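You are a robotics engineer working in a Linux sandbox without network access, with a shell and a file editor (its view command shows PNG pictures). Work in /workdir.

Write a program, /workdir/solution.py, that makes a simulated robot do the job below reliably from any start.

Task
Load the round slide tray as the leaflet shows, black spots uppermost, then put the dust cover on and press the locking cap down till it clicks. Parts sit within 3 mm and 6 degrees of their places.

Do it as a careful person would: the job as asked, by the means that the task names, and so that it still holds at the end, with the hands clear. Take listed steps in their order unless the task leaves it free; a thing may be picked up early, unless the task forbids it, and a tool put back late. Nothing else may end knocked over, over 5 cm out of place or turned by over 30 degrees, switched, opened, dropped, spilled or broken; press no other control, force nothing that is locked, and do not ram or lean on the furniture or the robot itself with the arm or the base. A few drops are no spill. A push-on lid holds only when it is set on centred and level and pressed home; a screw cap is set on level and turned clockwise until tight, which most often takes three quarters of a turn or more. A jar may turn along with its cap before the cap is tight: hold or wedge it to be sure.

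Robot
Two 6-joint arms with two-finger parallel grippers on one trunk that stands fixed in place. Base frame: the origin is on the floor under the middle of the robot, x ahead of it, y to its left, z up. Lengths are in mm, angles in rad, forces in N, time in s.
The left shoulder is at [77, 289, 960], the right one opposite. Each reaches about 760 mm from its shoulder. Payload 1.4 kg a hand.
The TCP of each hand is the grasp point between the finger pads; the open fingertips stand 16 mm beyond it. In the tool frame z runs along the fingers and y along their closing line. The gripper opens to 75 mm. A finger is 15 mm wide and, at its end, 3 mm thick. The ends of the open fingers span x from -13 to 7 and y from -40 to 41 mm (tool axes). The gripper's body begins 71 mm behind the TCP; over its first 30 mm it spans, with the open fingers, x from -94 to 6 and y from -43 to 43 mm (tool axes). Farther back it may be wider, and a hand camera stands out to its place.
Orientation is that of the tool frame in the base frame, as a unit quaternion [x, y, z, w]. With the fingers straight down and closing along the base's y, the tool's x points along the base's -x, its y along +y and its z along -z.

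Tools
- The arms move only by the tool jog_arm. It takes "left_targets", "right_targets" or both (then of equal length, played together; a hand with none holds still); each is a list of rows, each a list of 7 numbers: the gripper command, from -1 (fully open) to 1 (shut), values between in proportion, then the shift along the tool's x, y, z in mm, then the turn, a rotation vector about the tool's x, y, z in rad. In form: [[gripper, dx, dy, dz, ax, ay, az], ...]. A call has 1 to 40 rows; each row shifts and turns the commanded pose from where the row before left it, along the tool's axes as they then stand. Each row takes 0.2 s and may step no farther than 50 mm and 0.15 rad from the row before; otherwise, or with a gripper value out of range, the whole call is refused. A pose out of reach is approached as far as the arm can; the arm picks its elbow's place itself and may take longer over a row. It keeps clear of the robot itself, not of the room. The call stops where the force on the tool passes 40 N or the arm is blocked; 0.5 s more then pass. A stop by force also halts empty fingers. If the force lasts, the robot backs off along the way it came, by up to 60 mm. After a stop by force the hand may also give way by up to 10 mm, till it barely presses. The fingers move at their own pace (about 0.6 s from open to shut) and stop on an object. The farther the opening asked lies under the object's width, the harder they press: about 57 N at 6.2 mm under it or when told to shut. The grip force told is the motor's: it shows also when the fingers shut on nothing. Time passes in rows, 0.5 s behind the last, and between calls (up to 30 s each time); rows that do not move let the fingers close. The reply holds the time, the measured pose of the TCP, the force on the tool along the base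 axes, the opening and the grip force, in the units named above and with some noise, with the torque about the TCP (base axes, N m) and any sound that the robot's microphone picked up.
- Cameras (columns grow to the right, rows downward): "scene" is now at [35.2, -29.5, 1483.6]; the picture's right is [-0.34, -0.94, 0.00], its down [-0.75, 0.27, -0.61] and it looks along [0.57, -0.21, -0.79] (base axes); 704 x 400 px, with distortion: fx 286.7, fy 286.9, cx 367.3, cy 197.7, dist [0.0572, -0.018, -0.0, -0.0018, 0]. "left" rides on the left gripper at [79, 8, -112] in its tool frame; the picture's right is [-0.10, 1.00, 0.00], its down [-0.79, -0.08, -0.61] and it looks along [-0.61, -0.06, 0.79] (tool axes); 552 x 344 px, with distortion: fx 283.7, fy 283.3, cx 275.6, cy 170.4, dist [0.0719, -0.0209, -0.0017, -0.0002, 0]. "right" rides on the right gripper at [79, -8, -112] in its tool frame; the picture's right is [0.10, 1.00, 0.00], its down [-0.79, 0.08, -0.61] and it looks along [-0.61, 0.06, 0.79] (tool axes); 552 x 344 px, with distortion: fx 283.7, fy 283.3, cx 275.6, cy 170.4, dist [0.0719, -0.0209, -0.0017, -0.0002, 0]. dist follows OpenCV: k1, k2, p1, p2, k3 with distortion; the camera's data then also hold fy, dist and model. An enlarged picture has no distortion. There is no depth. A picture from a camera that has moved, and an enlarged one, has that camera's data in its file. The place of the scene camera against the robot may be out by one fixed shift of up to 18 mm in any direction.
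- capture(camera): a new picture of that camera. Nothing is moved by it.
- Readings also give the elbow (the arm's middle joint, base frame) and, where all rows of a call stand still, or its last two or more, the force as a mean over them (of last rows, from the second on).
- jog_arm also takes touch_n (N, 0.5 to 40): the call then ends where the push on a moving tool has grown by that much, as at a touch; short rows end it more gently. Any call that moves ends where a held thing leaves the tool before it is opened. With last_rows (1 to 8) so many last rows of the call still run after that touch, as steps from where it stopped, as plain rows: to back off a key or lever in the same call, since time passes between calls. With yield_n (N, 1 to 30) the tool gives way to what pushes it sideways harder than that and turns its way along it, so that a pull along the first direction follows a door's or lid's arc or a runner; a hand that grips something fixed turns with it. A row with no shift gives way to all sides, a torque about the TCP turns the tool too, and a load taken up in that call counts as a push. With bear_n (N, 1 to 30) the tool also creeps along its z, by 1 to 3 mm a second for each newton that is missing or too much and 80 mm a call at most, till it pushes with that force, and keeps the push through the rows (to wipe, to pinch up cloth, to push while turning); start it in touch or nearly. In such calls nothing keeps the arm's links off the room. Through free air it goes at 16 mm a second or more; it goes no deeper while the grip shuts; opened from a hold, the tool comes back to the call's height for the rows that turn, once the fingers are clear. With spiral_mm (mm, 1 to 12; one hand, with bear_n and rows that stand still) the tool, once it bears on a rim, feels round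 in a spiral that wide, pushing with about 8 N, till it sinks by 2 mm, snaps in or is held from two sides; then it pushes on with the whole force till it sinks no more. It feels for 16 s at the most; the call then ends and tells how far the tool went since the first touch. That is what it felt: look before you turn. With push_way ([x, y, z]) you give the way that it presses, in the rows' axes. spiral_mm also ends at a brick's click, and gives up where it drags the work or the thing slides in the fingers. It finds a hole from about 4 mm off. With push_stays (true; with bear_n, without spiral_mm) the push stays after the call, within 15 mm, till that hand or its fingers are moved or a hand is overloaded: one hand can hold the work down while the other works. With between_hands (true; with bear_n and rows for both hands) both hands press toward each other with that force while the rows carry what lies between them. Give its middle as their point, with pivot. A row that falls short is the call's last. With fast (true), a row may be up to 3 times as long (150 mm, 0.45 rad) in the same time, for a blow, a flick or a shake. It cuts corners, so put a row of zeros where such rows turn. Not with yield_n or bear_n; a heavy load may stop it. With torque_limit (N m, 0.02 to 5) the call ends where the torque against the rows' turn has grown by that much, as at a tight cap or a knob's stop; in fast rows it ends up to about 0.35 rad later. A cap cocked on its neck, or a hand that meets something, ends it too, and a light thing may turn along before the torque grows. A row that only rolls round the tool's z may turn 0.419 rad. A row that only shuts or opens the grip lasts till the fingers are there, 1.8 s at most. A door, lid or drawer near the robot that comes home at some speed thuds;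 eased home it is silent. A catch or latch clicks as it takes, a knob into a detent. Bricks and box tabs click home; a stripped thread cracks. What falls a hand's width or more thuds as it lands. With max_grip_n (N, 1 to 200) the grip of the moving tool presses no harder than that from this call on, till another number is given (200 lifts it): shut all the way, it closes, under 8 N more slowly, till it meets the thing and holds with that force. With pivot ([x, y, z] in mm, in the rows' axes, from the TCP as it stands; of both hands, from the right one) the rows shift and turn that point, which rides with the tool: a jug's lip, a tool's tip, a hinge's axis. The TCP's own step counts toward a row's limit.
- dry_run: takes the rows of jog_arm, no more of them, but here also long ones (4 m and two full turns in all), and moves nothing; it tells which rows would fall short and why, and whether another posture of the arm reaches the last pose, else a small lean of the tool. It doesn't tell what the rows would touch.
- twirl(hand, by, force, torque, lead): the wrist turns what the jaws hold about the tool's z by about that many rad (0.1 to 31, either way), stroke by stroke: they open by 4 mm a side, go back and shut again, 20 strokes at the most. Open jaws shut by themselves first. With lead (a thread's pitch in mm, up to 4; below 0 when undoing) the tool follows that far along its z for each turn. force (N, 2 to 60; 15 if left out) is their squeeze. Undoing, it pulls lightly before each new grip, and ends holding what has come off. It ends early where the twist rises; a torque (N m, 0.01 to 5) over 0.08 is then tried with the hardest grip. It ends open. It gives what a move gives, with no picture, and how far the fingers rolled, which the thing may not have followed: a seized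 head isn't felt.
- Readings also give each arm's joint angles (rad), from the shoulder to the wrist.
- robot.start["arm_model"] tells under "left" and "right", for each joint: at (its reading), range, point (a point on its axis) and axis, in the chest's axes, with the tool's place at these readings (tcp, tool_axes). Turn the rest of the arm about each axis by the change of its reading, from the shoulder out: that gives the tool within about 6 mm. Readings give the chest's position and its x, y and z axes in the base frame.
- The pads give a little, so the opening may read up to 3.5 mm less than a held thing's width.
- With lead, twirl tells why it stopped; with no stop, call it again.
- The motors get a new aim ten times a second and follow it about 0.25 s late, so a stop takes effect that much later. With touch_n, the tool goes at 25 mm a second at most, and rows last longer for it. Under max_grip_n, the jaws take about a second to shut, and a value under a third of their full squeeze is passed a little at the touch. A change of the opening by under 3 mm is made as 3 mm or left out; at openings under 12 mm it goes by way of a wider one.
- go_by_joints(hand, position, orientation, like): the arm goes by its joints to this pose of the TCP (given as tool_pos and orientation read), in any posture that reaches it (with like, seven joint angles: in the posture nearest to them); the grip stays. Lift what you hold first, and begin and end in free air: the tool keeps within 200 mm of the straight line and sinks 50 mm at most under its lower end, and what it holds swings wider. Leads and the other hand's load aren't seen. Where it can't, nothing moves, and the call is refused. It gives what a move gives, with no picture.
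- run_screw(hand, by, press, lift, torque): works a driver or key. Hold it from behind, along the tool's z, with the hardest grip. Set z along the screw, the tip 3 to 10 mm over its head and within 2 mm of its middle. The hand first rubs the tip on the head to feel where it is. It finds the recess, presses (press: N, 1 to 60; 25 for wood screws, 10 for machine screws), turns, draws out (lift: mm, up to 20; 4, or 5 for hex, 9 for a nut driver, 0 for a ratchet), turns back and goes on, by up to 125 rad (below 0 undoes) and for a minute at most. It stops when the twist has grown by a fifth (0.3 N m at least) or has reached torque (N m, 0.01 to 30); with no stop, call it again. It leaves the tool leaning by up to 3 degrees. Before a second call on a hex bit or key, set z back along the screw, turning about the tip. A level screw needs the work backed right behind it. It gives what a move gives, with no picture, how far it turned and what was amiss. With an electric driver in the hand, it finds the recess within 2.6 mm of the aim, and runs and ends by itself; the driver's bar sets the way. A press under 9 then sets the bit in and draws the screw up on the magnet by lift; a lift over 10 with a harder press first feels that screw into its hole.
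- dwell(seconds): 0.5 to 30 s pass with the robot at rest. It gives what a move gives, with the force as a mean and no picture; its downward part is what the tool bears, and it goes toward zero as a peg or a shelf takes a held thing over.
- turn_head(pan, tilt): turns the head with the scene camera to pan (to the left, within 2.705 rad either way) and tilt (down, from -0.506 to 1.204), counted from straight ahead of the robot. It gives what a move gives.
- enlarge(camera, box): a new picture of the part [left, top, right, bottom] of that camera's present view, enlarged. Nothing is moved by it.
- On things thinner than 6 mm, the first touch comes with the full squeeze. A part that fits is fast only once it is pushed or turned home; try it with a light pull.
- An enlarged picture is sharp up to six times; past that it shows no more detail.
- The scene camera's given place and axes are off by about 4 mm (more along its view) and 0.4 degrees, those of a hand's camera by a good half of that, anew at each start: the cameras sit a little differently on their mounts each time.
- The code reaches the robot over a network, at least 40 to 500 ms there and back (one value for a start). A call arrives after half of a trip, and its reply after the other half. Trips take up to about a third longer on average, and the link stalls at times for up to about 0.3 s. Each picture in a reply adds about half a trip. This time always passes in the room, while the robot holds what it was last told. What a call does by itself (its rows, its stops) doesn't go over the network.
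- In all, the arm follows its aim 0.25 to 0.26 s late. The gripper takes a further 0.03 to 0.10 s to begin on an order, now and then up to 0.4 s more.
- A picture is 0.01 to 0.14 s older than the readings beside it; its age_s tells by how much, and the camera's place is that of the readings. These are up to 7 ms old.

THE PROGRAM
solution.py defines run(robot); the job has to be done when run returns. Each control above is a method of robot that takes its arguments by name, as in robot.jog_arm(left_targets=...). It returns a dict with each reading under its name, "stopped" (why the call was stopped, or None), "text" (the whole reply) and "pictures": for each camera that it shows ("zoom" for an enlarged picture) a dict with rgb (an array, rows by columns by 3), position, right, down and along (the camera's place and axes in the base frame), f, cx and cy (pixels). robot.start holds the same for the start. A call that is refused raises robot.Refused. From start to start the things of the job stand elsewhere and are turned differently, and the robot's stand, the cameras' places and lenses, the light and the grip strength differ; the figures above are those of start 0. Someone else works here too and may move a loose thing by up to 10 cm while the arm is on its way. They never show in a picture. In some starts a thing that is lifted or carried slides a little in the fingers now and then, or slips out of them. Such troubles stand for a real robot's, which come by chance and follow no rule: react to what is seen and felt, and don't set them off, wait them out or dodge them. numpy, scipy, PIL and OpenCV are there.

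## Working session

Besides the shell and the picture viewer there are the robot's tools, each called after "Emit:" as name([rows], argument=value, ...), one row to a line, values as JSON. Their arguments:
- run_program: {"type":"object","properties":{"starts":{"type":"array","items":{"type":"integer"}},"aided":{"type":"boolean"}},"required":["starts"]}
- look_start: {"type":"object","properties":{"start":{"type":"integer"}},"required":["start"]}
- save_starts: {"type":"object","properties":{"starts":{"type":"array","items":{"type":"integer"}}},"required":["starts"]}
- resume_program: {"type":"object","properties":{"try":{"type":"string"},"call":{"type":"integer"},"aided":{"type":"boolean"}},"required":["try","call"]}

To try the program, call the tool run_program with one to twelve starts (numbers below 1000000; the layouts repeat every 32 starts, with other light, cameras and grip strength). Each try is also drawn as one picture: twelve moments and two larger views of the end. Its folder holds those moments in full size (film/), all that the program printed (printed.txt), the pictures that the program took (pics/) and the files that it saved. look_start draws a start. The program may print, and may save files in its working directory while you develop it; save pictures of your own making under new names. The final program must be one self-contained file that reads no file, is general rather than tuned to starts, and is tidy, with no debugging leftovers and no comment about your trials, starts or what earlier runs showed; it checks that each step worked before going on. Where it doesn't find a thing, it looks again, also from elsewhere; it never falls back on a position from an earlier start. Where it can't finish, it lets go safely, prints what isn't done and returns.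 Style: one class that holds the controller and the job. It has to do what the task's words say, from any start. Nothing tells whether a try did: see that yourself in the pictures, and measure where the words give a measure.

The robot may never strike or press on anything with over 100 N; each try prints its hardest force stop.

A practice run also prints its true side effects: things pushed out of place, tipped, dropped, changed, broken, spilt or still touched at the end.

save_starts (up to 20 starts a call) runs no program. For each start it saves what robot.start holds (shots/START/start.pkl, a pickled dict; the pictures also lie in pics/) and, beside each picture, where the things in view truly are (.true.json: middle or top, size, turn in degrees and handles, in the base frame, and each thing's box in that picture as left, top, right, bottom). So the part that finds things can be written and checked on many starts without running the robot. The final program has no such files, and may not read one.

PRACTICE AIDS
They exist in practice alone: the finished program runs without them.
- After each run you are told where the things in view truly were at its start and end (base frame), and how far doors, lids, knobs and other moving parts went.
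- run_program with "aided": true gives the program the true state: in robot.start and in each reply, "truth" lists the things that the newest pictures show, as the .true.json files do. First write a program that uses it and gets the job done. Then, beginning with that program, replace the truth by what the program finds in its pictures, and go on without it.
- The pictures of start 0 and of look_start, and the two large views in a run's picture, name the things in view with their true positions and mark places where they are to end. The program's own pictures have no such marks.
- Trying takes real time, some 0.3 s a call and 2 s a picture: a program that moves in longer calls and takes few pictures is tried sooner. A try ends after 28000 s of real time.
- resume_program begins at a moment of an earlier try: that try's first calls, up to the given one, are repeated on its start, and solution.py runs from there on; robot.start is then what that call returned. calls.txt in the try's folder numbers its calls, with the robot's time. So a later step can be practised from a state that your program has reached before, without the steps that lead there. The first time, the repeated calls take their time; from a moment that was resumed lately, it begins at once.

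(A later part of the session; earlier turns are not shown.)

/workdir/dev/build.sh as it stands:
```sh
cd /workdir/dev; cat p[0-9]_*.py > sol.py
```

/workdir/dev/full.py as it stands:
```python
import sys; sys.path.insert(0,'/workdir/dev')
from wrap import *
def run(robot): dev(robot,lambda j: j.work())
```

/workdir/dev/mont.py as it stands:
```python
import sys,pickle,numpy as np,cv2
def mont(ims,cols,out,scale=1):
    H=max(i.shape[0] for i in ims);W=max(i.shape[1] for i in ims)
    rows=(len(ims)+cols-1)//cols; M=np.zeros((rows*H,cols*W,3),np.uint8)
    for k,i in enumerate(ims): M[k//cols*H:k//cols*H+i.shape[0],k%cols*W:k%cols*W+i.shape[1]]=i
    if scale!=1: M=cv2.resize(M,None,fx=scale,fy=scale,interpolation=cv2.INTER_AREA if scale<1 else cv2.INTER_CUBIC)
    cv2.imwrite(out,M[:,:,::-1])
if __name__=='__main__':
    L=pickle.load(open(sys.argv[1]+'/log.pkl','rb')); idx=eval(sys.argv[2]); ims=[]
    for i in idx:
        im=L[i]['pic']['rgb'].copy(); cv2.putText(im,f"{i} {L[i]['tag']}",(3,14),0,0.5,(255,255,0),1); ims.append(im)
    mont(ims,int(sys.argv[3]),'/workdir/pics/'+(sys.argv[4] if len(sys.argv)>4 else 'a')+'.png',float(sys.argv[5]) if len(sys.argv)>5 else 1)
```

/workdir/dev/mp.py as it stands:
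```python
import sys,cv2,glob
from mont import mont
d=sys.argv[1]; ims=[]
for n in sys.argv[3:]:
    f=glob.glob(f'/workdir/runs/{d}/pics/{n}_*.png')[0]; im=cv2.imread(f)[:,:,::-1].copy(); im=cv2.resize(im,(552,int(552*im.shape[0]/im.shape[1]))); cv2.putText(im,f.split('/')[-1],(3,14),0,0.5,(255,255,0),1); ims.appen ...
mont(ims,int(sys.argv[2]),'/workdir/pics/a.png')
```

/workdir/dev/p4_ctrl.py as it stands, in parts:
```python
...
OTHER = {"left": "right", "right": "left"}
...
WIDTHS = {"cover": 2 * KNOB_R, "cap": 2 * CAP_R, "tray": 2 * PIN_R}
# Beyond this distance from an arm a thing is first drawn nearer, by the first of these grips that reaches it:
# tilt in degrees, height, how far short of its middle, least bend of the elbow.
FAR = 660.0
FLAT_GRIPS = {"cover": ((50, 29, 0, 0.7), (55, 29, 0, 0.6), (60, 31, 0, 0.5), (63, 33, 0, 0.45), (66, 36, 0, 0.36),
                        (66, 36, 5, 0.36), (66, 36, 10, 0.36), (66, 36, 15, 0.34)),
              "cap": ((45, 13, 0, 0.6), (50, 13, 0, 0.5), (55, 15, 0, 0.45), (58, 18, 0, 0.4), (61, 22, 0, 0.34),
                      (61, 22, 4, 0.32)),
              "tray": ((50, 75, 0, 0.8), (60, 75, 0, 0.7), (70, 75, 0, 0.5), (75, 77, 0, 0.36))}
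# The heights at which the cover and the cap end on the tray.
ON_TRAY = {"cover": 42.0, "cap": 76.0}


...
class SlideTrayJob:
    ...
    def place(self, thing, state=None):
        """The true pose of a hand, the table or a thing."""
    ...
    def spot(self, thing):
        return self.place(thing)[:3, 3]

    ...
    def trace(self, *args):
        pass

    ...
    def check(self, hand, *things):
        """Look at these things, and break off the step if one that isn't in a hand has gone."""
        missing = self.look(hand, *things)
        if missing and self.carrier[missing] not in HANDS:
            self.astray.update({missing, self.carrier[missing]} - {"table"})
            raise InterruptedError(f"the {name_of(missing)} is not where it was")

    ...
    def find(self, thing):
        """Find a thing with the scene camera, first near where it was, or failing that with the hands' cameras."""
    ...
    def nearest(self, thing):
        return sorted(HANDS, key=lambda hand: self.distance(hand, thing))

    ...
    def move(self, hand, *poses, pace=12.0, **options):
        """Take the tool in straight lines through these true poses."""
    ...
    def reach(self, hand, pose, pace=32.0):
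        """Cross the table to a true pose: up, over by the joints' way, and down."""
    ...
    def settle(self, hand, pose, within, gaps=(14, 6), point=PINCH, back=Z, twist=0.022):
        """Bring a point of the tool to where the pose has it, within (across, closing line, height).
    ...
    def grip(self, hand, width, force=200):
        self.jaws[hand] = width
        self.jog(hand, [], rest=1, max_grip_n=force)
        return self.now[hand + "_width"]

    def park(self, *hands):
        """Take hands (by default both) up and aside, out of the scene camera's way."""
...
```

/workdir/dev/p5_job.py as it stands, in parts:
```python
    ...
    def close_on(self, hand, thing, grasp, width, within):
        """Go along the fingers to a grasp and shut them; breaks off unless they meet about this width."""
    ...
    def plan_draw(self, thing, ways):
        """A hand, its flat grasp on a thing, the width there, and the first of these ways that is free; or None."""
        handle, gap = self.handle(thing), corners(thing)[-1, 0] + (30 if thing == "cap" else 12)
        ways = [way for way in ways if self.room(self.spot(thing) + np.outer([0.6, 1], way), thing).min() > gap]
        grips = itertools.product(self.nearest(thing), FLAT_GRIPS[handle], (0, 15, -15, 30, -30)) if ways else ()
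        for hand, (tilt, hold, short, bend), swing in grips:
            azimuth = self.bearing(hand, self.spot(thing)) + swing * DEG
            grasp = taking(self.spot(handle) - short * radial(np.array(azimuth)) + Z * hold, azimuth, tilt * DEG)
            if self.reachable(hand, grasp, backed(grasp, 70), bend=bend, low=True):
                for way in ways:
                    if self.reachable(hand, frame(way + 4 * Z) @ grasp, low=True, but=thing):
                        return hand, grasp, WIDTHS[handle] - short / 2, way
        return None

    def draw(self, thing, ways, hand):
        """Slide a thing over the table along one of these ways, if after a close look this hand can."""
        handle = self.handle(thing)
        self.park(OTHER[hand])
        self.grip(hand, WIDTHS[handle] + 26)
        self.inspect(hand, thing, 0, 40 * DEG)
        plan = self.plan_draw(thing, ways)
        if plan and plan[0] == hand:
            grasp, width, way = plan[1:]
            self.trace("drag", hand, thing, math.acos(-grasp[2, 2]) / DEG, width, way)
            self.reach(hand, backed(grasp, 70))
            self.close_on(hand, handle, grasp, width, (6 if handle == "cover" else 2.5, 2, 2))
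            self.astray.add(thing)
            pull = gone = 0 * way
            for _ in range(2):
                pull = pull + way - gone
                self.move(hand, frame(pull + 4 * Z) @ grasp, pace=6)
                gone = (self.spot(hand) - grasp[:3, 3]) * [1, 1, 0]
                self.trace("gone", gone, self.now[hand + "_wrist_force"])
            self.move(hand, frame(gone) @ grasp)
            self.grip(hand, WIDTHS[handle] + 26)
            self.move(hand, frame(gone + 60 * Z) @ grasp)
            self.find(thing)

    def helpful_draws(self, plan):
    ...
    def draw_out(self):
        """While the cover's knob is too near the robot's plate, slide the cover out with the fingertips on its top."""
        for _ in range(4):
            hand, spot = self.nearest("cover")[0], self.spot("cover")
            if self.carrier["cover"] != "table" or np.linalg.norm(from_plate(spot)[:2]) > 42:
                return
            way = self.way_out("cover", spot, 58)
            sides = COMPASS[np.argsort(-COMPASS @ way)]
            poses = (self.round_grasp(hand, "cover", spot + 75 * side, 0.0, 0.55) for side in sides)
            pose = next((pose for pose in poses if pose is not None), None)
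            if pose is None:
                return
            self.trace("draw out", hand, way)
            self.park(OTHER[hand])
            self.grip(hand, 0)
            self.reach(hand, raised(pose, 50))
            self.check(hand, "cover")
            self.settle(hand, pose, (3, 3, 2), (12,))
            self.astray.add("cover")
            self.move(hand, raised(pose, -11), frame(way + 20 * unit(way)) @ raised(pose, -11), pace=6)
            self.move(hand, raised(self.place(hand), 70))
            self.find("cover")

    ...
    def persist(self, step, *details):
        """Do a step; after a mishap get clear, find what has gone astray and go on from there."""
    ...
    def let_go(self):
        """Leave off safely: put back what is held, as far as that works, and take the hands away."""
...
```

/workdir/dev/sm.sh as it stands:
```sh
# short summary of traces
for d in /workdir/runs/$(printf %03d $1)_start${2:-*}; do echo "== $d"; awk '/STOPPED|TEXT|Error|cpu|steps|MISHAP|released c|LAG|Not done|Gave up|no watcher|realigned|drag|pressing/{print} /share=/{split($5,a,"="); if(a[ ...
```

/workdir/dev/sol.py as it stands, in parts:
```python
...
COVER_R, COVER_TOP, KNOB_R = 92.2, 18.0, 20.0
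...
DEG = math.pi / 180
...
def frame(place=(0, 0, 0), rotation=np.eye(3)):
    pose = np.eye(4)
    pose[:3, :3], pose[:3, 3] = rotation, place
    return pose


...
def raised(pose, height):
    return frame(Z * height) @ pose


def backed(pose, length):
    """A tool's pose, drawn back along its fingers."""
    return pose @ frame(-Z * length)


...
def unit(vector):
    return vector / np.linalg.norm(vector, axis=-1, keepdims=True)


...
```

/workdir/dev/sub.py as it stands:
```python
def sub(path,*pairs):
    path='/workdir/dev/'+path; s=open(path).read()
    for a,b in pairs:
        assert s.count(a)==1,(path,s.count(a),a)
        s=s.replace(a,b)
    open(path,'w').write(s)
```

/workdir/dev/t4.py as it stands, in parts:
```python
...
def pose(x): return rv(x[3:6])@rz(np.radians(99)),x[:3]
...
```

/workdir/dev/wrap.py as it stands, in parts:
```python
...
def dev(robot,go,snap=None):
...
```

View /workdir/runs/054_start987654/film.png

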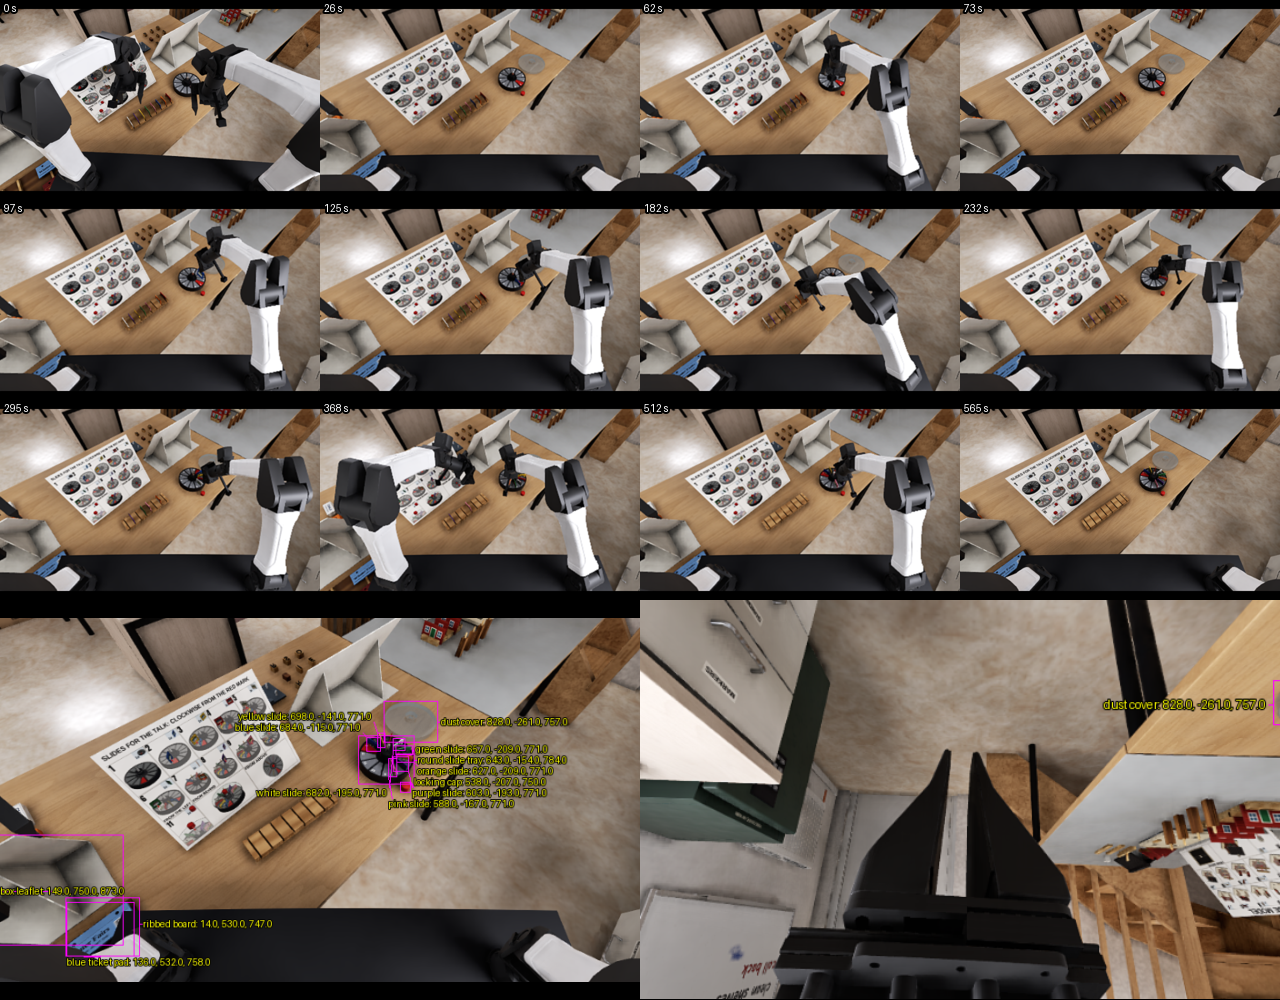

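```bash
cd /workdir && tail -52 runs/054_start987654/calls.txt | cut -c1-200; ls runs/054_start987654/pics | grep png | tail -24 | tr '\n' ' '; cat dev/wrap.py
```

```text
279 475.5 s jog_arm
280 476.6 s jog_arm
281 476.7 s capture
282 479.4 s jog_arm
283 483.1 s jog_arm
284 483.3 s capture
285 485.2 s jog_arm
286 486.5 s jog_arm
287 492.4 s jog_arm
288 492.6 s enlarge
289 493.1 s capture
290 494.6 s jog_arm
291 495.7 s jog_arm
292 496.8 s jog_arm
293 498.7 s jog_arm
294 500.0 s jog_arm
295 500.2 s capture
296 501.4 s jog_arm
297 503.5 s jog_arm
298 503.7 s capture
299 505.8 s jog_arm
300 505.9 s enlarge
301 512.2 s jog_arm
302 513.5 s jog_arm
303 516.8 s jog_arm
304 517.0 s enlarge
305 520.4 s jog_arm
306 521.3 s go_by_joints
307 523.0 s jog_arm
308 524.3 s jog_arm
309 525.4 s jog_arm
310 527.0 s jog_arm
311 528.3 s jog_arm
312 530.6 s jog_arm
313 536.7 s jog_arm
314 537.9 s turn_head
315 538.1 s capture
316 538.4 s enlarge
317 539.8 s jog_arm
318 545.0 s jog_arm
319 545.1 s enlarge
320 548.5 s jog_arm
321 550.2 s jog_arm
322 551.5 s jog_arm
323 552.6 s jog_arm
324 553.9 s jog_arm
325 554.8 s jog_arm
326 557.1 s jog_arm
327 563.0 s jog_arm
328 564.2 s turn_head
329 564.4 s capture
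330 564.7 s enlarge
263_right.png 280_right.png 283_right.png 290_right.png 294_right.png 298_zoom.png 299_right.png 304_right.png 308_zoom.png 310_zoom.png 314_right.png 319_right.png 323_right.png 327_zoom.png 328_right.png 334_right.png 337_right.png 339_zoom.png 344_zoom.png 355_scene.png 356_zoom.png 359_zoom.png 369_scene.png 370_zoom.png import sys,pickle,time,copy,traceback; sys.path.insert(0,'/workdir/dev')
from sol import *
np.set_printoptions(precision=1,suppress=True,linewidth=190)
NAMES={'tray':'round slide tray','cover':'dust cover','cap':'locking cap','rack':'slide sorter',**{c:c+' slide' for c in ORDER}}
class Spy:
    def __init__(s,robot): s.r=robot; s.start=robot.start; s.Refused=robot.Refused; s.n=0; s.truth={}
    def __getattr__(s,name):
        f=getattr(s.r,name)
        def g(**k):
            out=f(**k); s.n+=1
            for t in out.get('truth') or []: s.truth[t['name']]=t
            for line in out['text'].split('\n'):
                if not line.startswith(('clock','left_','right_','chest','head pan','left joints','right joints')) and name not in('capture','enlarge') and line.strip(): print('   TEXT',s.n,line[:400])
            return out
        return g
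class Dev(SlideTrayJob):
    verbose=True
    def __init__(s,robot,snap=None):
        s.log=[]
        if snap: s.robot=Spy(robot); s.now=robot.start; s.restore(snap)
        else: super().__init__(Spy(robot))
    def picture(s,camera,box=None):
        v=super().picture(camera,box); v.n=len(s.log); w=copy.copy(v); w.smooth=None; w.layers={}; s.log.append(dict(view=w,tag=' '+camera[0],now={k:x for k,x in s.now.items() if k not in('text','pictures')},marks=[],
            places={t:s.place(t) for t in HANDS+tuple(s.carrier)},pose0=v.pose.copy(),loaded=list(s.loaded),racked=dict(s.racked),truth=copy.deepcopy(s.robot.truth),snap=s.snap())); return v
    def snap(s): return copy.deepcopy({k:v for k,v in s.__dict__.items() if k not in('log','robot','now','lens','jog')})
    def tag(s,t,**k): s.log[-1]['tag']+=t; s.log[-1].update(k)
    def trace(s,kind,*a):
        if kind=='fit':
            view,thing,fit,model=a; i=view.n; e=s.log[i]; e['view'].pose=view.pose
            e['tag']+=' '+thing; e['marks'].append(project(view,apply(fit.pose,model(apply(inverse(fit.pose),view.pose[:3,3]))[:,:3])))
            d=step_of(inverse(s.place(thing))@fit.pose)
            print(f"#{i} {view.camera} {thing} n={fit.agree} share={fit.share:.2f}",d[:3],d[3:]/DEG)
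        elif kind=='settle':
            if s.verbose: print('    settle',a[0],a[1],a[2]/DEG)
        elif kind=='lag':
            if a[0]>18: print('    LAG',round(a[0]))
        elif kind=='surprise':
            if a[1]>20: print('    surprise',a[0],round(a[1]))
        elif kind=='MISHAP':
            print(f"[{s.robot.n}] t={s.now['clock']} MISHAP",*a); s.mark('mishap')
            for c in ('left','right','scene'): s.picture(c)
        elif kind=='stopped':
            print(f'[{s.robot.n}] STOPPED',s.now['stopped'])
        else: print(f"[{s.robot.n}] t={s.now['clock']}",kind,*[np.round(x,2) if isinstance(x,(float,np.ndarray)) else x for x in a])
    def save(s):
        pickle.dump(s.log,open('log.pkl','wb'))
    def mark(s,name):
        pickle.dump(s.snap()|dict(lens=s.lens),open(f'snap_{s.robot.n}_{name}.pkl','wb')); s.trace('MARK',name)
    def restore(s,path):
        now=s.now; s.__dict__.update(pickle.load(open(path,'rb'))); s.take(now); s.robot.n=int(path.split('snap_')[1].split('_')[0])
    def load(s,slot):
        s.mark(f'slot{slot}'); return super().load(slot)
    def fit_cover(s):
        s.mark('cover'); return super().fit_cover()
    def lock_cap(s):
        s.mark('cap'); return super().lock_cap()
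    def cal(s):
        for h in HANDS:
            x=s.state[s.part[h]]; print(h,'off',x[OFFSETS]/DEG,'gain%',x[GAINS]*100,'foot',x[FOOT],'mount',x[MOUNT][:3],x[MOUNT][3:]/DEG)
        print('scene',s.state[s.part['scene']][:3],'table',s.state[s.part['table']])
def dev(robot,go,snap=None):
    out=sys.stdout; sys.stdout=open('trace.txt','w',buffering=1); j=Dev(robot,snap); t0=time.process_time()
    try:
        go(j)
    except Exception: traceback.print_exc(file=sys.stdout); print(traceback.format_exc()[-300:],file=out)
    finally:
        if j.now['clock']<1e9 and 'released cap' not in open('trace.txt').read():
            for c in ('left','right','scene'): j.picture(c)
        j.cal(); print('cpu',time.process_time()-t0,'clock',j.now['clock'],'calls',j.robot.n,'pics',len(j.log)); j.save(); sys.stdout=out
```

```bash
cd /workdir && cp dev/full.py solution.py && cd dev && python3 mp.py 054_start987654 3 339 344 355 356 359 370
```

```text
(no output)
```

View /workdir/pics/a.png

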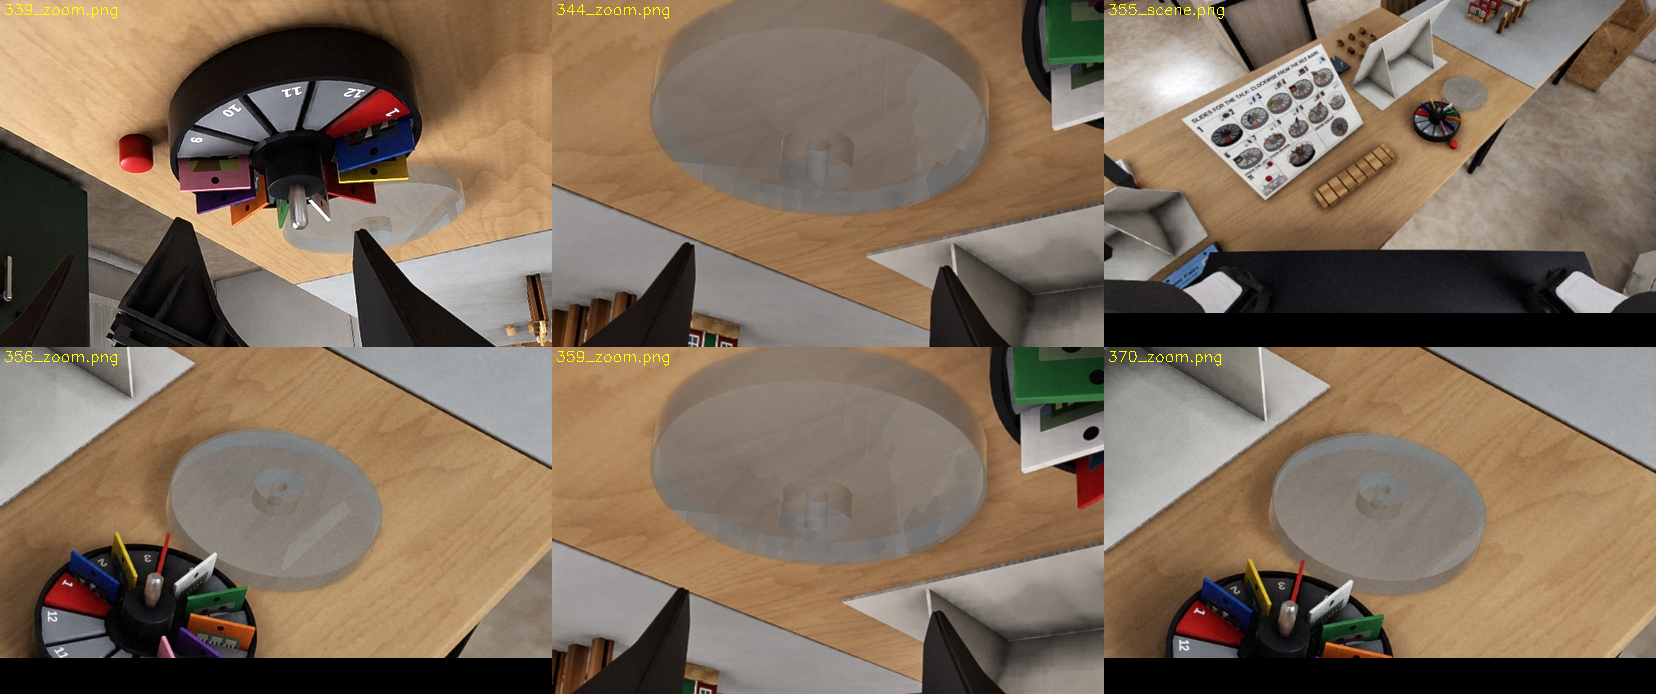

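Emit:
run_program(starts=[987654,123457])

```text
start 987654: the program ran to its end; ended at 587 s after 353 calls; force stops 0; side effects: none; picture: runs/055_start987654/film.png
truly, at the start (base frame, mm): round slide tray middle [620.0, -76.0, 784.0], turned -60.0 degrees; blue slide middle [453.0, 91.0, 771.0], turned -50.0 degrees; yellow slide middle [383.0, 174.0, 771.0], turned -50.0 degrees; red slide middle [499.0, 36.0, 771.0], turned -50.0 degrees; white slide middle [336.0, 229.0, 771.0], turned -50.0 degrees; green slide middle [406.0, 146.0, 771.0], turned -50.0 degrees; orange slide middle [476.0, 64.0, 771.0], turned -50.0 degrees; purple slide middle [360.0, 201.0, 771.0], turned -50.0 degrees; pink slide middle [429.0, 119.0, 771.0], turned -50.0 degrees; dust cover middle [795.0, -302.0, 757.0], turned 2.0 degrees; locking cap middle [538.0, -207.0, 750.0], turned -89.0 degrees; slide sorter middle [418.0, 133.0, 751.0], turned -50.0 degrees; slide leaflet middle [555.0, 335.0, 873.0], turned -42.0 degrees; front cover middle [74.0, 470.0, 756.0], turned -45.0 degrees
truly, at the end (base frame, mm): round slide tray middle [620.0, -81.0, 784.0], turned 99.0 degrees; blue slide middle [675.0, -72.0, 771.0], turned 99.0 degrees; yellow slide middle [672.0, -101.0, 771.0], turned 68.0 degrees; red slide middle [655.0, -125.0, 771.0], turned 39.0 degrees; white slide middle [628.0, -137.0, 771.0], turned 9.0 degrees; green slide middle [600.0, -134.0, 771.0], turned -21.0 degrees; orange slide middle [576.0, -117.0, 771.0], turned -51.0 degrees; purple slide middle [564.0, -90.0, 771.0], turned -81.0 degrees; pink slide middle [566.0, -61.0, 771.0], turned -111.0 degrees; dust cover middle [835.0, -272.0, 757.0], turned 11.0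 degrees; locking cap middle [538.0, -207.0, 750.0], turned -89.0 degrees; blue ticket pad middle [136.0, 532.0, 758.0], turned -45.0 degrees; box leaflet middle [149.0, 750.0, 873.0], turned 135.0 degrees; ribbed board middle [14.0, 530.0, 747.0], turned -45.0 degrees

start 123457: the program ran to its end; ended at 614 s after 407 calls; force stops 0; side effects: none; picture: runs/055_start123457/film.png
truly, at the start (base frame, mm): round slide tray middle [574.0, -101.0, 784.0], turned 41.0 degrees; blue slide middle [369.0, 0.0, 771.0], turned -66.0 degrees; yellow slide middle [325.0, 98.0, 771.0], turned -66.0 degrees; red slide middle [398.0, -66.0, 771.0], turned -66.0 degrees; white slide middle [296.0, 164.0, 771.0], turned -66.0 degrees; green slide middle [340.0, 66.0, 771.0], turned -66.0 degrees; orange slide middle [384.0, -33.0, 771.0], turned -66.0 degrees; purple slide middle [310.0, 131.0, 771.0], turned -66.0 degrees; pink slide middle [354.0, 33.0, 771.0], turned -66.0 degrees; dust cover middle [757.0, -277.0, 757.0], turned -42.0 degrees; locking cap middle [484.0, -193.0, 750.0], turned 30.0 degrees; slide sorter middle [347.0, 49.0, 751.0], turned -66.0 degrees; slide leaflet middle [534.0, 285.0, 873.0], turned -49.0 degrees
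truly, at the end (base frame, mm): round slide tray middle [565.0, -101.0, 784.0], turned 113.0 degrees; blue slide middle [618.0, -77.0, 771.0], turned 113.0 degrees; yellow slide middle [622.0, -107.0, 771.0], turned 83.0 degrees; red slide middle [611.0, -134.0, 771.0], turned 53.0 degrees; white slide middle [588.0, -153.0, 771.0], turned 23.0 degrees; green slide middle [559.0, -157.0, 771.0], turned -7.0 degrees; orange slide middle [532.0, -147.0, 771.0], turned -36.0 degrees; purple slide middle [513.0, -124.0, 771.0], turned -67.0 degrees; pink slide middle [509.0, -94.0, 771.0], turned -97.0 degrees; dust cover middle [565.0, -101.0, 799.0], turned -22.0 degrees; locking cap middle [565.0, -101.0, 827.0], turned 8.0 degrees; blue ticket pad middle [136.0, 532.0, 758.0], turned -45.0 degrees; box leaflet middle [149.0, 750.0, 873.0], turned 135.0 degrees; ribbed board middle [14.0, 530.0, 747.0], turned -45.0 degrees; slide leaflet middle [534.0, 285.0, 873.0], turned -49.0 degrees
```

```bash
cd /workdir && awk '/MARK cover/{f=1} f' runs/055_start987654/trace.txt | cut -c1-200 | head -90; sh dev/sm.sh 55 123457 150
```

```text
[287] t=471.7 MARK cover
#84 right cover n=55 share=0.69 [-4.7 -1.8 -0.8] [-0.2  0.2 -4.5]
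[291] t=484.0 drag right cover 66.0 40.0 [-110.     1.2   -0. ]
    settle 22 [-1.4  1.3 -4.1] [-0.3  0.4 -0.2]
    settle 8 [-0.6 -0.1 -1.4] [0.1 0.  0. ]
    settle 0 [-2.4 -0.2 -4. ] [0.1 0.6 0. ]
    settle 0 [-2.6 -0.1 -3.4] [ 0.1  0.5 -0. ]
    settle 0 [-2.8 -0.2 -1.9] [0.1 0.  0. ]
[298] t=495.4 gripped cover 0.0
[298] t=495.4 MISHAP the right hand missed the cover
[298] t=495.4 MARK mishap
Mishap: the right hand missed the cover.
[303] t=499.6 find cover
#89 scene cover n=89 share=0.94 [-6.3  1.   0.2] [ 0.1 -0.  -0.8]
[307] t=506.9 MARK cover
#90 right cover n=52 share=0.59 [-4.1 -0.3 -0.8] [-0.2  0.2  4.8]
[310] t=514.3 drag right cover 66.0 40.0 [-110.    -1.6   -0. ]
    settle 22 [-1.   1.5 -4.7] [-0.1  0.2 -0.1]
    settle 8 [-0.5  0.4 -2.4] [ 0.   0.3 -0. ]
    settle 0 [ 5.9  0.2 17.2] [ 0.  -2.4  0. ]
    settle 0 [-5.4  0.3 -7.7] [-0.1  1.9  0. ]
    settle 0 [-3.2 -0.2 -5.9] [0.1 1.3 0.1]
    settle 0 [-2.7 -0.  -4.4] [-0.1  0.8  0. ]
[318] t=526.9 gripped cover 0.0
[318] t=526.9 MISHAP the right hand missed the cover
[318] t=526.9 MARK mishap
Mishap: the right hand missed the cover.
[323] t=530.9 find cover
#95 scene cover n=87 share=0.92 [-6.   3.2  0.1] [ 0.   0.  -1.9]
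[327] t=538.0 MARK cover
#96 right cover n=83 share=0.88 [-2.3 -0.  -0.6] [-0.2  0.2  3. ]
[330] t=545.3 drag right cover 66.0 37.5 [-110.    -2.6   -0. ]
    settle 22 [-1.4  1.9 -5.2] [ 0.   0.3 -0.3]
    settle 8 [ 0.7  0.6 -0.9] [-0.1 -0.1  0.1]
    settle 0 [-2.   0.9 -4.6] [-0.   0.5  0. ]
    settle 0 [-1.9  0.9 -4.1] [-0.1  0.8  0.1]
    settle 0 [-2.9  0.8 -2.9] [-0.   0.2  0. ]
    settle 0 [-3.1  1.2 -1.5] [-0.2 -0.1 -0. ]
[338] t=557.8 gripped cover 0.0
[338] t=557.8 MISHAP the right hand missed the cover
[338] t=557.8 MARK mishap
Mishap: the right hand missed the cover.
[343] t=562.0 find cover
#101 scene cover n=90 share=0.95 [-7.6 -0.6  0.2] [ 0.1  0.  -0.3]
[347] t=569.1 MARK cover
[347] t=569.1 MISHAP GAVE UP no arm can take the cover to the tray
[347] t=569.1 MARK mishap
Gave up: no arm can take the cover to the tray.
Not done: putting the cover on, locking the cap.
left off [-0.7 -0.4  0.2 -1.  -2.3 -0.8] gain% [-0.5  0.1 -0.1  0.2  0.1 -0.3] foot [ 1.6 -1.8  0.2] mount [ 0.6 -0.3  2.3] [0.1 0.1 0.1]
right off [ 0.7 -0.3 -0.2 -0.6  2.1 -0.6] gain% [ 0.   0.5  0.5  0.4 -0.4 -0.2] foot [-1.7 -4.3  0.4] mount [-0.4 -2.2 -3.6] [-0.1 -0.1 -0.3]
scene [10.9  7.7 -4.7] table [-0.4]
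cpu 42.648391219000004 clock 569.1 calls 353 pics 108
== /workdir/runs/055_start123457
#17 right tray n=97 share=0.30 [-0.1 -3.2  0. ] [ 0.1 -0.1 -5.7]
[49] t=83.0 MISHAP the tray is not where it was
[77] t=122.5 entered 13 [0. 0.] [ 1.5 -2.7 10.7]
[78] t=124.3 entered 28 [0. 0.] [ 1.9 -3.2  9.2]
[272] t=406.9 steps 11
[332] t=497.7 drag right cover 55.0 40.0 [-109.9   -3.9   -0. ]
[361] t=544.2 realigned right 8.29
#96 right cover n=26 share=0.48 [-0.3  0.   0.4] [-0.1 -0.1  0. ]
#98 right cover n=28 share=0.52 [-1.  -0.   0.8] [ 0.1 -0.   0. ]
[376] t=561.3 released cover [ 0.1  0.1 -0.2 -0.1  0.1 -0. ]
[405] t=602.9 released cap [-0.1 -0.2 -0.7 -0.1  0.1 -0. ]
cpu 29.928661373 clock 614.0 calls 407 pics 110
```

```bash
cd /workdir && for f in runs/0[345]*/trace.txt; do awk -v f=$f '/ drag /{d=$0} /gripped/{if(d!=""){print f, d, "->", $NF; d=""}} /draw out/{print f, $0}' $f; done | sed 's/runs\///; s/\/trace.txt//' | cut -c1-130; cat dev/p3_arm.py
```

```text
032_start6 [289] t=449.5 drag right cover 66.0 40.0 [-110.     0.2   -0. ] -> 0.0
032_start6 [306] t=475.7 drag right cover 66.0 40.0 [-110.     0.5   -0. ] -> 40.6
035_start38 [294] t=570.6 drag right cover 66.0 40.0 [-110.     1.3   -0. ] -> 40.9
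035_start47 [330] t=544.8 draw out right [43.3 25.   0. ]
037_start64 [321] t=510.2 drag right cover 66.0 40.0 [-105.5  -31.2   -0. ] -> 37.6
037_start65 [347] t=522.8 drag right cover 55.0 40.0 [-109.9   -3.5   -0. ] -> 41.1
037_start70 [311] t=522.5 drag right cover 66.0 40.0 [-110.     0.8   -0. ] -> 40.8
037_start79 [297] t=456.6 draw out right [43.3 25.   0. ]
038_start33 [141] t=227.5 drag right tray 50.0 12.0 [ 0. 65.  0.] -> 11.5
038_start33 [381] t=595.0 drag right cover 55.0 40.0 [-110.    -3.4   -0. ] -> 40.9
038_start33 [426] t=670.2 drag right tray 50.0 40.0 [ 0. 35.  0.] -> 40.6
038_start33 [442] t=696.7 drag right cap 45.0 25.2 [ 0. 35.  0.] -> 24.2
038_start34 [138] t=223.6 drag right tray 50.0 12.0 [ 0. 65.  0.] -> 11.5
038_start34 [366] t=569.5 drag left tray 50.0 40.0 [ -0. -35.   0.] -> 41.0
038_start34 [382] t=596.4 drag right cap 45.0 25.2 [ 0. 35.  0.] -> 24.6
038_start76 [178] t=282.6 drag right tray 50.0 12.0 [ 0. 65.  0.] -> 11.6
038_start76 [418] t=657.4 drag right tray 50.0 40.0 [ 0. 35.  0.] -> 38.1
038_start76 [434] t=682.1 drag right cap 45.0 25.2 [ 0. 35.  0.] -> 24.1
039_start33 [381] t=593.0 drag right tray 50.0 12.0 [ 0. 35.  0.] -> 11.5
039_start33 [398] t=622.5 drag right cover 55.0 40.0 [-110.    -3.4   -0. ] -> 40.9
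039_start33 [443] t=699.6 drag right tray 50.0 40.0 [ 0. 35.  0.] -> 40.9
040_start111 [292] t=433.5 draw out right [34.6 20.   0. ]
040_start96 [293] t=468.5 drag right cover 66.0 40.0 [-105.6  -30.9   -0. ] -> 37.7
052_start160 [356] t=560.8 drag right cover 66.0 40.0 [-105.5  -31.2   -0. ] -> 37.7
055_start123457 [332] t=497.7 drag right cover 55.0 40.0 [-109.9   -3.9   -0. ] -> 41.0
055_start987654 [291] t=484.0 drag right cover 66.0 40.0 [-110.     1.2   -0. ] -> 0.0
055_start987654 [310] t=514.3 drag right cover 66.0 40.0 [-110.    -1.6   -0. ] -> 0.0
055_start987654 [330] t=545.3 drag right cover 66.0 37.5 [-110.    -2.6   -0. ] -> 0.0


# ---------------------------------------------------------------- the arms

JOINTS = [0, 1, 3, 4, 5, 6]

# The point of the tool that takes hold.
PINCH = np.array([0.0, 0.0, 11.0])
# Balls (x, y, z, radius) that enclose a hand with its camera and wrist, in the tool frame.
HAND_BALLS = np.array([(-3, 0, 0, 14), (-25, 0, -35, 32), (-44, 0, -85, 56), (-44, 0, -140, 45), (-44, 0, -190, 50),
                       (-44, 0, -240, 50), (35, 0, -120, 22), (79, 0, -112, 20)], float)
# Points all over an open gripper and its camera.
HAND_SKIN = np.unique(np.vstack(
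    [(piece[:, None] + piece).reshape(-1, 3) / 2 for piece in hand_pieces(56)]
    + [HAND_BALLS[-1, :3] + 20 * unit(np.array(way)) for way in itertools.product((-1, 0, 1), repeat=3) if any(way)]
), axis=0)
# The middle and the half sizes of the plate that the arms stand on.
PLATE, PLATE_HALF = np.array([0, 0, 823.0]), np.array([162, 440, 30.0])


def make_arm(start, hand):
    model = start["arm_model"][hand]
    chest = frame(start["chest position"], square(np.array(start["chest axes"]).T))
    return SimpleNamespace(
        at=np.array(model["at"])[JOINTS], limits=np.array(model["range"])[JOINTS],
        points=apply(chest, np.array(model["point"])[JOINTS]),
        axes=unit(np.array(model["axis"])[JOINTS]) @ chest[:3, :3].T,
        tool=chest @ frame(model["tcp"], square(np.array(model["tool_axes"]).T)))


def forward(arm, joints):
    """The tool's pose, and how it shifts and turns with each joint."""
    pose, points, axes = np.eye(4), np.zeros((6, 3)), np.zeros((6, 3))
    for i, (point, axis) in enumerate(zip(arm.points, arm.axes)):
        points[i], axes[i] = apply(pose, point), pose[:3, :3] @ axis
        rotation = turn(axis * (joints[i] - arm.at[i]))
        pose = pose @ frame(point - rotation @ point, rotation)
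    pose = pose @ arm.tool
    return pose, np.vstack([np.cross(axes, pose[:3, 3] - points).T, axes.T])


def solve_joints(arm, pose, guess=None):
    """Joint angles for a pose of the tool, with the elbow up; None if it is out of reach."""
    if guess is None:
        guess = [heading(pose[:3, 3] - arm.points[0]) * arm.axes[0, 2], 0.8, 1.2, 0.7, 1.57, 0.0]
    joints, scale = np.array(guess, float), np.array([1.0] * 3 + [200.0] * 3)
    for _ in range(30):
        now, slope = forward(arm, joints)
        miss = np.r_[pose[:3, 3] - now[:3, 3], turn_of(pose[:3, :3] @ now[:3, :3].T)] * scale
        if np.linalg.norm(miss) < 0.05:
            return joints
        slope = slope * scale[:, None]
        step = np.linalg.solve(slope.T @ slope + 20 * np.eye(6), slope.T @ miss)
        joints = joints + step * min(1, 0.5 / np.abs(step).max())
        joints[2] = max(joints[2], 0.28)
    return None


def hand_gap(first, second):
    """The free space between two hands with these poses."""
    gaps = np.linalg.norm(apply(first, HAND_BALLS[:, :3])[:, None] - apply(second, HAND_BALLS[:, :3]), axis=2)
    return (gaps - HAND_BALLS[:, 3:] - HAND_BALLS[:, 3]).min()


def from_plate(points):
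    """The shortest ways from the robot's plate to these points."""
    return points - np.clip(points, PLATE - PLATE_HALF, PLATE + PLATE_HALF)


def taking(point, azimuth, tilt):
    """The pose of a tool that takes hold at this point."""
    return frame(point, pointing(azimuth, tilt)) @ frame(-PINCH)


def eased(count):
    """Shares of a way, in so many steps, with a soft start and end."""
    even = np.arange(1, count + 1) / count
    return even if count < 3 else 0.35 * even + 0.65 * (1 - np.cos(math.pi * even)) / 2


def apart(first, last, lever=250):
    """How far two poses are apart, with a turn counted by its way at the end of a lever."""
    step = step_of(inverse(first) @ last)
    return max(np.linalg.norm(step[:3]), lever * np.linalg.norm(step[3:]))


def between(first, last, share):
    step = step_of(inverse(first) @ last)
    return first @ nudge(step * share)
```

```bash
cd /workdir && sed -n 280,330p dev/p4_ctrl.py; grep -n "def pointing" -A8 dev/p1_geom.py; grep -n "def hand_pieces" -A16 dev/p*.py | cut -d- -f3-; ls runs/055_start987654/*.pkl; ls dev/*.py | tr '\n' ' '
```

```text
        if in_sight(view, apply(self.place(thing), model(inverse(seen)[:3, 3])[:, :3])).sum() < 1.4 * SEEN[thing][0]:
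            self.trace("out of sight", thing)
            return None
        spread = slope @ self.doubt @ slope.T + self.freedom[thing] / 2 + np.diag([0.6] * 3 + [0.004] * 3) ** 2
        fit = match(view, self.place(thing), model, spread)
        if thing == "rack" and fit.share < 0.8:  # its slides may lean, so go by its slots alone
            self.trace("slots", fit.share)
            fit = match(view, fit.pose, lambda eye: rack_edges(eye, self.racked, False), spread, 0)
        self.trace("fit", view, thing, fit, model)
        if fit.share < SEEN[thing][1]:
            return False
        if fit.agree < SEEN[thing][0]:
            return None
        if thing == "tray" and self.carrier.get("cover", "table") == "table":
            steps = tray_steps(view, fit.pose, self.loaded)
            if steps:
                self.trace("steps", steps)
                fit = match(view, fit.pose @ upright(0 * Z, steps * PITCH), model, spread)
                self.put(thing, "table", fit.pose, ON_TABLE)
                if fit.share < SEEN[thing][1]:
                    return False
        self.learn(view, thing, fit)
        self.astray.discard(thing)
        return True

    def look(self, hand, *things):
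        """Measure these things in one picture of a hand's camera; gives the first that is missing, if any."""
        points = np.vstack([apply(self.place(thing), corners(thing)) for thing in things])
        view = self.close_up(self.lens[hand], points, 25)
        return next((thing for thing in things if self.measure(view, thing) is False), None)

    def check(self, hand, *things):
        """Look at these things, and break off the step if one that isn't in a hand has gone."""
        missing = self.look(hand, *things)
        if missing and self.carrier[missing] not in HANDS:
            self.astray.update({missing, self.carrier[missing]} - {"table"})
            raise InterruptedError(f"the {name_of(missing)} is not where it was")

    def seek(self, thing, view, centre, half):
        """Look for a thing in its place on another; else search a square of the table and check close-ups.

        Gives the thing's place by that camera's own data, or None.
        """
        base = self.carrier.get(thing, "table")
        if base != "table":
            close = self.close_up(view, apply(self.place(base), corners(base)), 40)
            if self.measure(close, base) and self.measure(close, thing):
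                return self.spot(thing)
        if thing in ORDER:
            return None
        covered = thing == "tray" and self.carrier.get("cover") == "tray"
105:def pointing(azimuth, tilt):
106-    """Fingers down, then leant by tilt so that they point towards azimuth."""
107-    return turn(Z * azimuth) @ turn(-Y * tilt) @ np.diag([-1.0, 1.0, -1.0])
108-
109-
110-def square(rotation):
111-    u, _, v = np.linalg.svd(rotation)
112-    return u @ v
113-
dev/p1_geom.py:175:def hand_pieces(width):
    """Corners of the convex pieces of a gripper that is open so wide, in its tool frame."""
    outline = ((16, -7, 3), (0, -19, 7), (-40, -55, 18), (-66, -97, 25))
    pieces = [np.array([(x, side * (width / 2 + y), z) for z, back, thick in outline[i:i + 2]
                        for x in (6, back) for y in (0, thick)])
              for side in (1, -1) for i in range(3)]
    reach = max(52, width / 2 + 25)
    pieces.append(np.array([(x, y, z) for x in (-97, 10) for y in (-reach, reach) for z in (-62, -95)]))
    return pieces


def blank(view, points, margin):
    """Mark the outline round these points as hidden."""
    hull = cv2.convexHull(np.clip(project(view, points), -4000, 4000).astype(np.int32))
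    cv2.fillConvexPoly(view.clear, hull, 0)
    if margin:
        cv2.polylines(view.clear, [hull], True, 0, 2 * margin)
runs/055_start987654/log.pkl
runs/055_start987654/snap_130_slot3.pkl
runs/055_start987654/snap_157_slot4.pkl
runs/055_start987654/snap_188_slot5.pkl
runs/055_start987654/snap_234_slot6.pkl
runs/055_start987654/snap_261_slot7.pkl
runs/055_start987654/snap_287_cover.pkl
runs/055_start987654/snap_298_mishap.pkl
runs/055_start987654/snap_307_cover.pkl
runs/055_start987654/snap_318_mishap.pkl
runs/055_start987654/snap_31_slot0.pkl
runs/055_start987654/snap_327_cover.pkl
runs/055_start987654/snap_338_mishap.pkl
runs/055_start987654/snap_347_cover.pkl
runs/055_start987654/snap_347_mishap.pkl
runs/055_start987654/snap_57_slot1.pkl
runs/055_start987654/snap_84_slot2.pkl
dev/base.py dev/data.py dev/e1.py dev/e2.py dev/e3.py dev/e4.py dev/ed8.py dev/ed9.py dev/ed_tidy.py dev/final.py dev/final_a.py dev/final_v1.py dev/full.py dev/gen.py dev/gen2.py dev/kin.py dev/mont.py dev/mp.py dev/p1_geom.py dev/p2_models.py dev/p3_arm.py dev/p4_ctrl.py dev/p5_job.py dev/redo.py dev/reg.py dev/regs.py dev/show.py dev/sol.py dev/sol_v1.py dev/sub.py dev/t1.py dev/t10.py dev/t11.py dev/t12.py dev/t13.py dev/t14.py dev/t15.py dev/t16.py dev/t17.py dev/t18.py dev/t19.py dev/t2.py dev/t20.py dev/t21.py dev/t22.py dev/t23.py dev/t24.py dev/t25.py dev/t26.py dev/t27.py dev/t28.py dev/t29.py dev/t3.py dev/t30.py dev/t31.py dev/t32.py dev/t33.py dev/t34.py dev/t35.py dev/t36.py dev/t37.py dev/t38.py dev/t39.py dev/t4.py dev/t40.py dev/t41.py dev/t42.py dev/t43.py dev/t5.py dev/t50.py dev/t51.py dev/t52.py dev/t53.py dev/t6.py dev/t7.py dev/t8.py dev/t9.py dev/unused.py dev/vis.py dev/wrap.py dev/x1.py dev/x2.py dev/x3.py 
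```

```bash
cd /workdir/dev && cp p4_ctrl.py p4_ctrl.bak9 && cp p5_job.py p5_job.bak9 && python3 - <<'E'
from sub import sub
sub('p4_ctrl.py',
('''# Beyond this distance from an arm a thing is first drawn nearer, by the first of these grips that reaches it:
# tilt in degrees, height, how far short of its middle, least bend of the elbow.
FAR = 660.0
FLAT_GRIPS = {"cover": ((50, 29, 0, 0.7), (55, 29, 0, 0.6), (60, 31, 0, 0.5), (63, 33, 0, 0.45), (66, 36, 0, 0.36),
                        (66, 36, 5, 0.36), (66, 36, 10, 0.36), (66, 36, 15, 0.34)),
''','''# Beyond this distance from an arm a thing is first drawn nearer, by the first of these grips that reaches it:
# tilt in degrees, height, how far short of its middle, least bend of the elbow.
FAR = 660.0
FLAT_GRIPS = {"cover": ((50, 29, 0, 0.7), (55, 29, 0, 0.6)),
'''),
('''              "tray": ((50, 75, 0, 0.8), (60, 75, 0, 0.7), (70, 75, 0, 0.5), (75, 77, 0, 0.36))}
''','''              "tray": ((50, 75, 0, 0.8), (60, 75, 0, 0.7), (70, 75, 0, 0.5), (75, 77, 0, 0.36))}
# A cover whose knob is out of reach is drawn with the fingertips on its top.
RUBS = ((45, 29, 70, 0.7), (50, 29, 72, 0.55), (55, 29, 75, 0.45), (57, 29, 82, 0.34))
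'''))
sub('p5_job.py',
('''"""A hand, its flat grasp on a thing, the width there, and the first of these ways that is free; or None."""''',
 '''"""A hand, its flat grasp on a thing, how far short that is, and the first free one of these ways; or None."""'''),
('''        grips = itertools.product(self.nearest(thing), FLAT_GRIPS[handle], (0, 15, -15, 30, -30)) if ways else ()
        for hand, (tilt, hold, short, bend), swing in grips:
''','''        grips = FLAT_GRIPS[handle] + (RUBS if thing == "cover" else ()) if ways else ()
        for hand, (tilt, hold, short, bend), swing in itertools.product(self.nearest(thing), grips, (0, 15, -15, 30, -30)):
'''),
("return hand, grasp, WIDTHS[handle] - short / 2, way","return hand, grasp, short, way"),
('''        if plan and plan[0] == hand:
            grasp, width, way = plan[1:]
            self.trace("drag", hand, thing, math.acos(-grasp[2, 2]) / DEG, width, way)
            self.reach(hand, backed(grasp, 70))
            self.close_on(hand, handle, grasp, width, (6 if handle == "cover" else 2.5, 2, 2))
            self.astray.add(thing)
            pull = gone = 0 * way
            for _ in range(2):
                pull = pull + way - gone
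                self.move(hand, frame(pull + 4 * Z) @ grasp, pace=6)
                gone = (self.spot(hand) - grasp[:3, 3]) * [1, 1, 0]
                self.trace("gone", gone, self.now[hand + "_wrist_force"])
            self.move(hand, frame(gone) @ grasp)
            self.grip(hand, WIDTHS[handle] + 26)
            self.move(hand, frame(gone + 60 * Z) @ grasp)
            self.find(thing)
''','''        if not plan or plan[0] != hand:
            return
        grasp, short, way = plan[1:]
        self.trace("drag", hand, thing, math.acos(-grasp[2, 2]) / DEG, short, way)
        if short > KNOB_R:
            return self.rub(hand, grasp, way)
        self.reach(hand, backed(grasp, 70))
        self.close_on(hand, handle, grasp, WIDTHS[handle] - short / 2, (6 if handle == "cover" else 2.5, 2, 2))
        self.astray.add(thing)
        pull = gone = 0 * way
        for _ in range(2):
            pull = pull + way - gone
            self.move(hand, frame(pull + 4 * Z) @ grasp, pace=6)
            gone = (self.spot(hand) - grasp[:3, 3]) * [1, 1, 0]
            self.trace("gone", gone, self.now[hand + "_wrist_force"])
        self.move(hand, frame(gone) @ grasp)
        self.grip(hand, WIDTHS[handle] + 26)
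        self.move(hand, frame(gone + 60 * Z) @ grasp)
        self.find(thing)

    def rub(self, hand, pose, way):
        """Slide the cover along a way with the shut fingertips on its top, from this pose just over it."""
        self.grip(hand, 0)
        self.reach(hand, raised(pose, 50))
        self.check(hand, "cover")
        self.settle(hand, pose, (3, 3, 2), (12,))
        self.astray.add("cover")
        self.move(hand, raised(pose, -11), frame(way + 20 * unit(way)) @ raised(pose, -11), pace=6)
        self.trace("gone", self.spot(hand) - pose[:3, 3], self.now[hand + "_wrist_force"])
        self.move(hand, raised(self.place(hand), 70))
        self.find("cover")
        self.trace("rubbed", self.spot("cover"))
'''),
('''            self.park(OTHER[hand])
            self.grip(hand, 0)
            self.reach(hand, raised(pose, 50))
            self.check(hand, "cover")
            self.settle(hand, pose, (3, 3, 2), (12,))
            self.astray.add("cover")
            self.move(hand, raised(pose, -11), frame(way + 20 * unit(way)) @ raised(pose, -11), pace=6)
            self.move(hand, raised(self.place(hand), 70))
            self.find("cover")
''','''            self.park(OTHER[hand])
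            self.rub(hand, pose, way)
'''),
('''slide the cover out with the fingertips on its top."""''','''slide the cover out."""'''))
E
sh build.sh; cat > ../solution.py <<'E'
import sys; sys.path.insert(0,'/workdir/dev')
from wrap import *
def go(j):
    j.persist(j.fit_cover); j.persist(j.lock_cap); j.let_go()
def run(robot): dev(robot,go,'/workdir/runs/055_start987654/snap_287_cover.pkl')
E
sed -n 285,290p ../runs/055_start987654/calls.txt
```

```text
285 471.7 s jog_arm
286 471.9 s capture
287 472.3 s enlarge
288 478.4 s jog_arm
289 479.8 s jog_arm
290 484.0 s jog_arm
```

Emit:
resume_program(try="055_start987654", call=287)

```text
start 987654: the program ran to its end; ended at 746 s after 92 calls; force stops 0; side effects: none; picture: runs/056_start987654/film.png
truly, at the start (base frame, mm): round slide tray middle [620.0, -76.0, 784.0], turned -60.0 degrees; blue slide middle [453.0, 91.0, 771.0], turned -50.0 degrees; yellow slide middle [383.0, 174.0, 771.0], turned -50.0 degrees; red slide middle [499.0, 36.0, 771.0], turned -50.0 degrees; white slide middle [336.0, 229.0, 771.0], turned -50.0 degrees; green slide middle [406.0, 146.0, 771.0], turned -50.0 degrees; orange slide middle [476.0, 64.0, 771.0], turned -50.0 degrees; purple slide middle [360.0, 201.0, 771.0], turned -50.0 degrees; pink slide middle [429.0, 119.0, 771.0], turned -50.0 degrees; dust cover middle [795.0, -302.0, 757.0], turned 2.0 degrees; locking cap middle [538.0, -207.0, 750.0], turned -89.0 degrees; slide sorter middle [418.0, 133.0, 751.0], turned -50.0 degrees; slide leaflet middle [555.0, 335.0, 873.0], turned -42.0 degrees; front cover middle [74.0, 470.0, 756.0], turned -45.0 degrees
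truly, at the end (base frame, mm): round slide tray middle [620.0, -81.0, 784.0], turned 99.0 degrees; blue slide middle [675.0, -72.0, 771.0], turned 99.0 degrees; yellow slide middle [672.0, -101.0, 771.0], turned 68.0 degrees; red slide middle [655.0, -125.0, 771.0], turned 39.0 degrees; white slide middle [628.0, -137.0, 771.0], turned 9.0 degrees; green slide middle [600.0, -134.0, 771.0], turned -21.0 degrees; orange slide middle [576.0, -117.0, 771.0], turned -51.0 degrees; purple slide middle [564.0, -90.0, 771.0], turned -81.0 degrees; pink slide middle [566.0, -61.0, 771.0], turned -111.0 degrees; dust cover middle [797.0, -302.0, 757.0], turned 2.0 degrees; locking cap middle [538.0, -207.0, 750.0], turned -89.0 degrees; blue ticket pad middle [136.0, 532.0, 758.0], turned -45.0 degrees; box leaflet middle [149.0, 750.0, 873.0], turned 135.0 degrees; ribbed board middle [14.0, 530.0, 747.0], turned -45.0 degrees
er", "tray", self.set_on_pin("cover", PIN_TOP - 16))
                                  ~~~~~~~~~~~~~~~^^^^^^^^^^^^^^^^^^^^^^^
  File "/workdir/dev/sol.py", line 1685, in set_on_pin
    raise RuntimeError(f"no arm can take the {thing} to the tray")
RuntimeError: no arm can take the cover to the tray
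```

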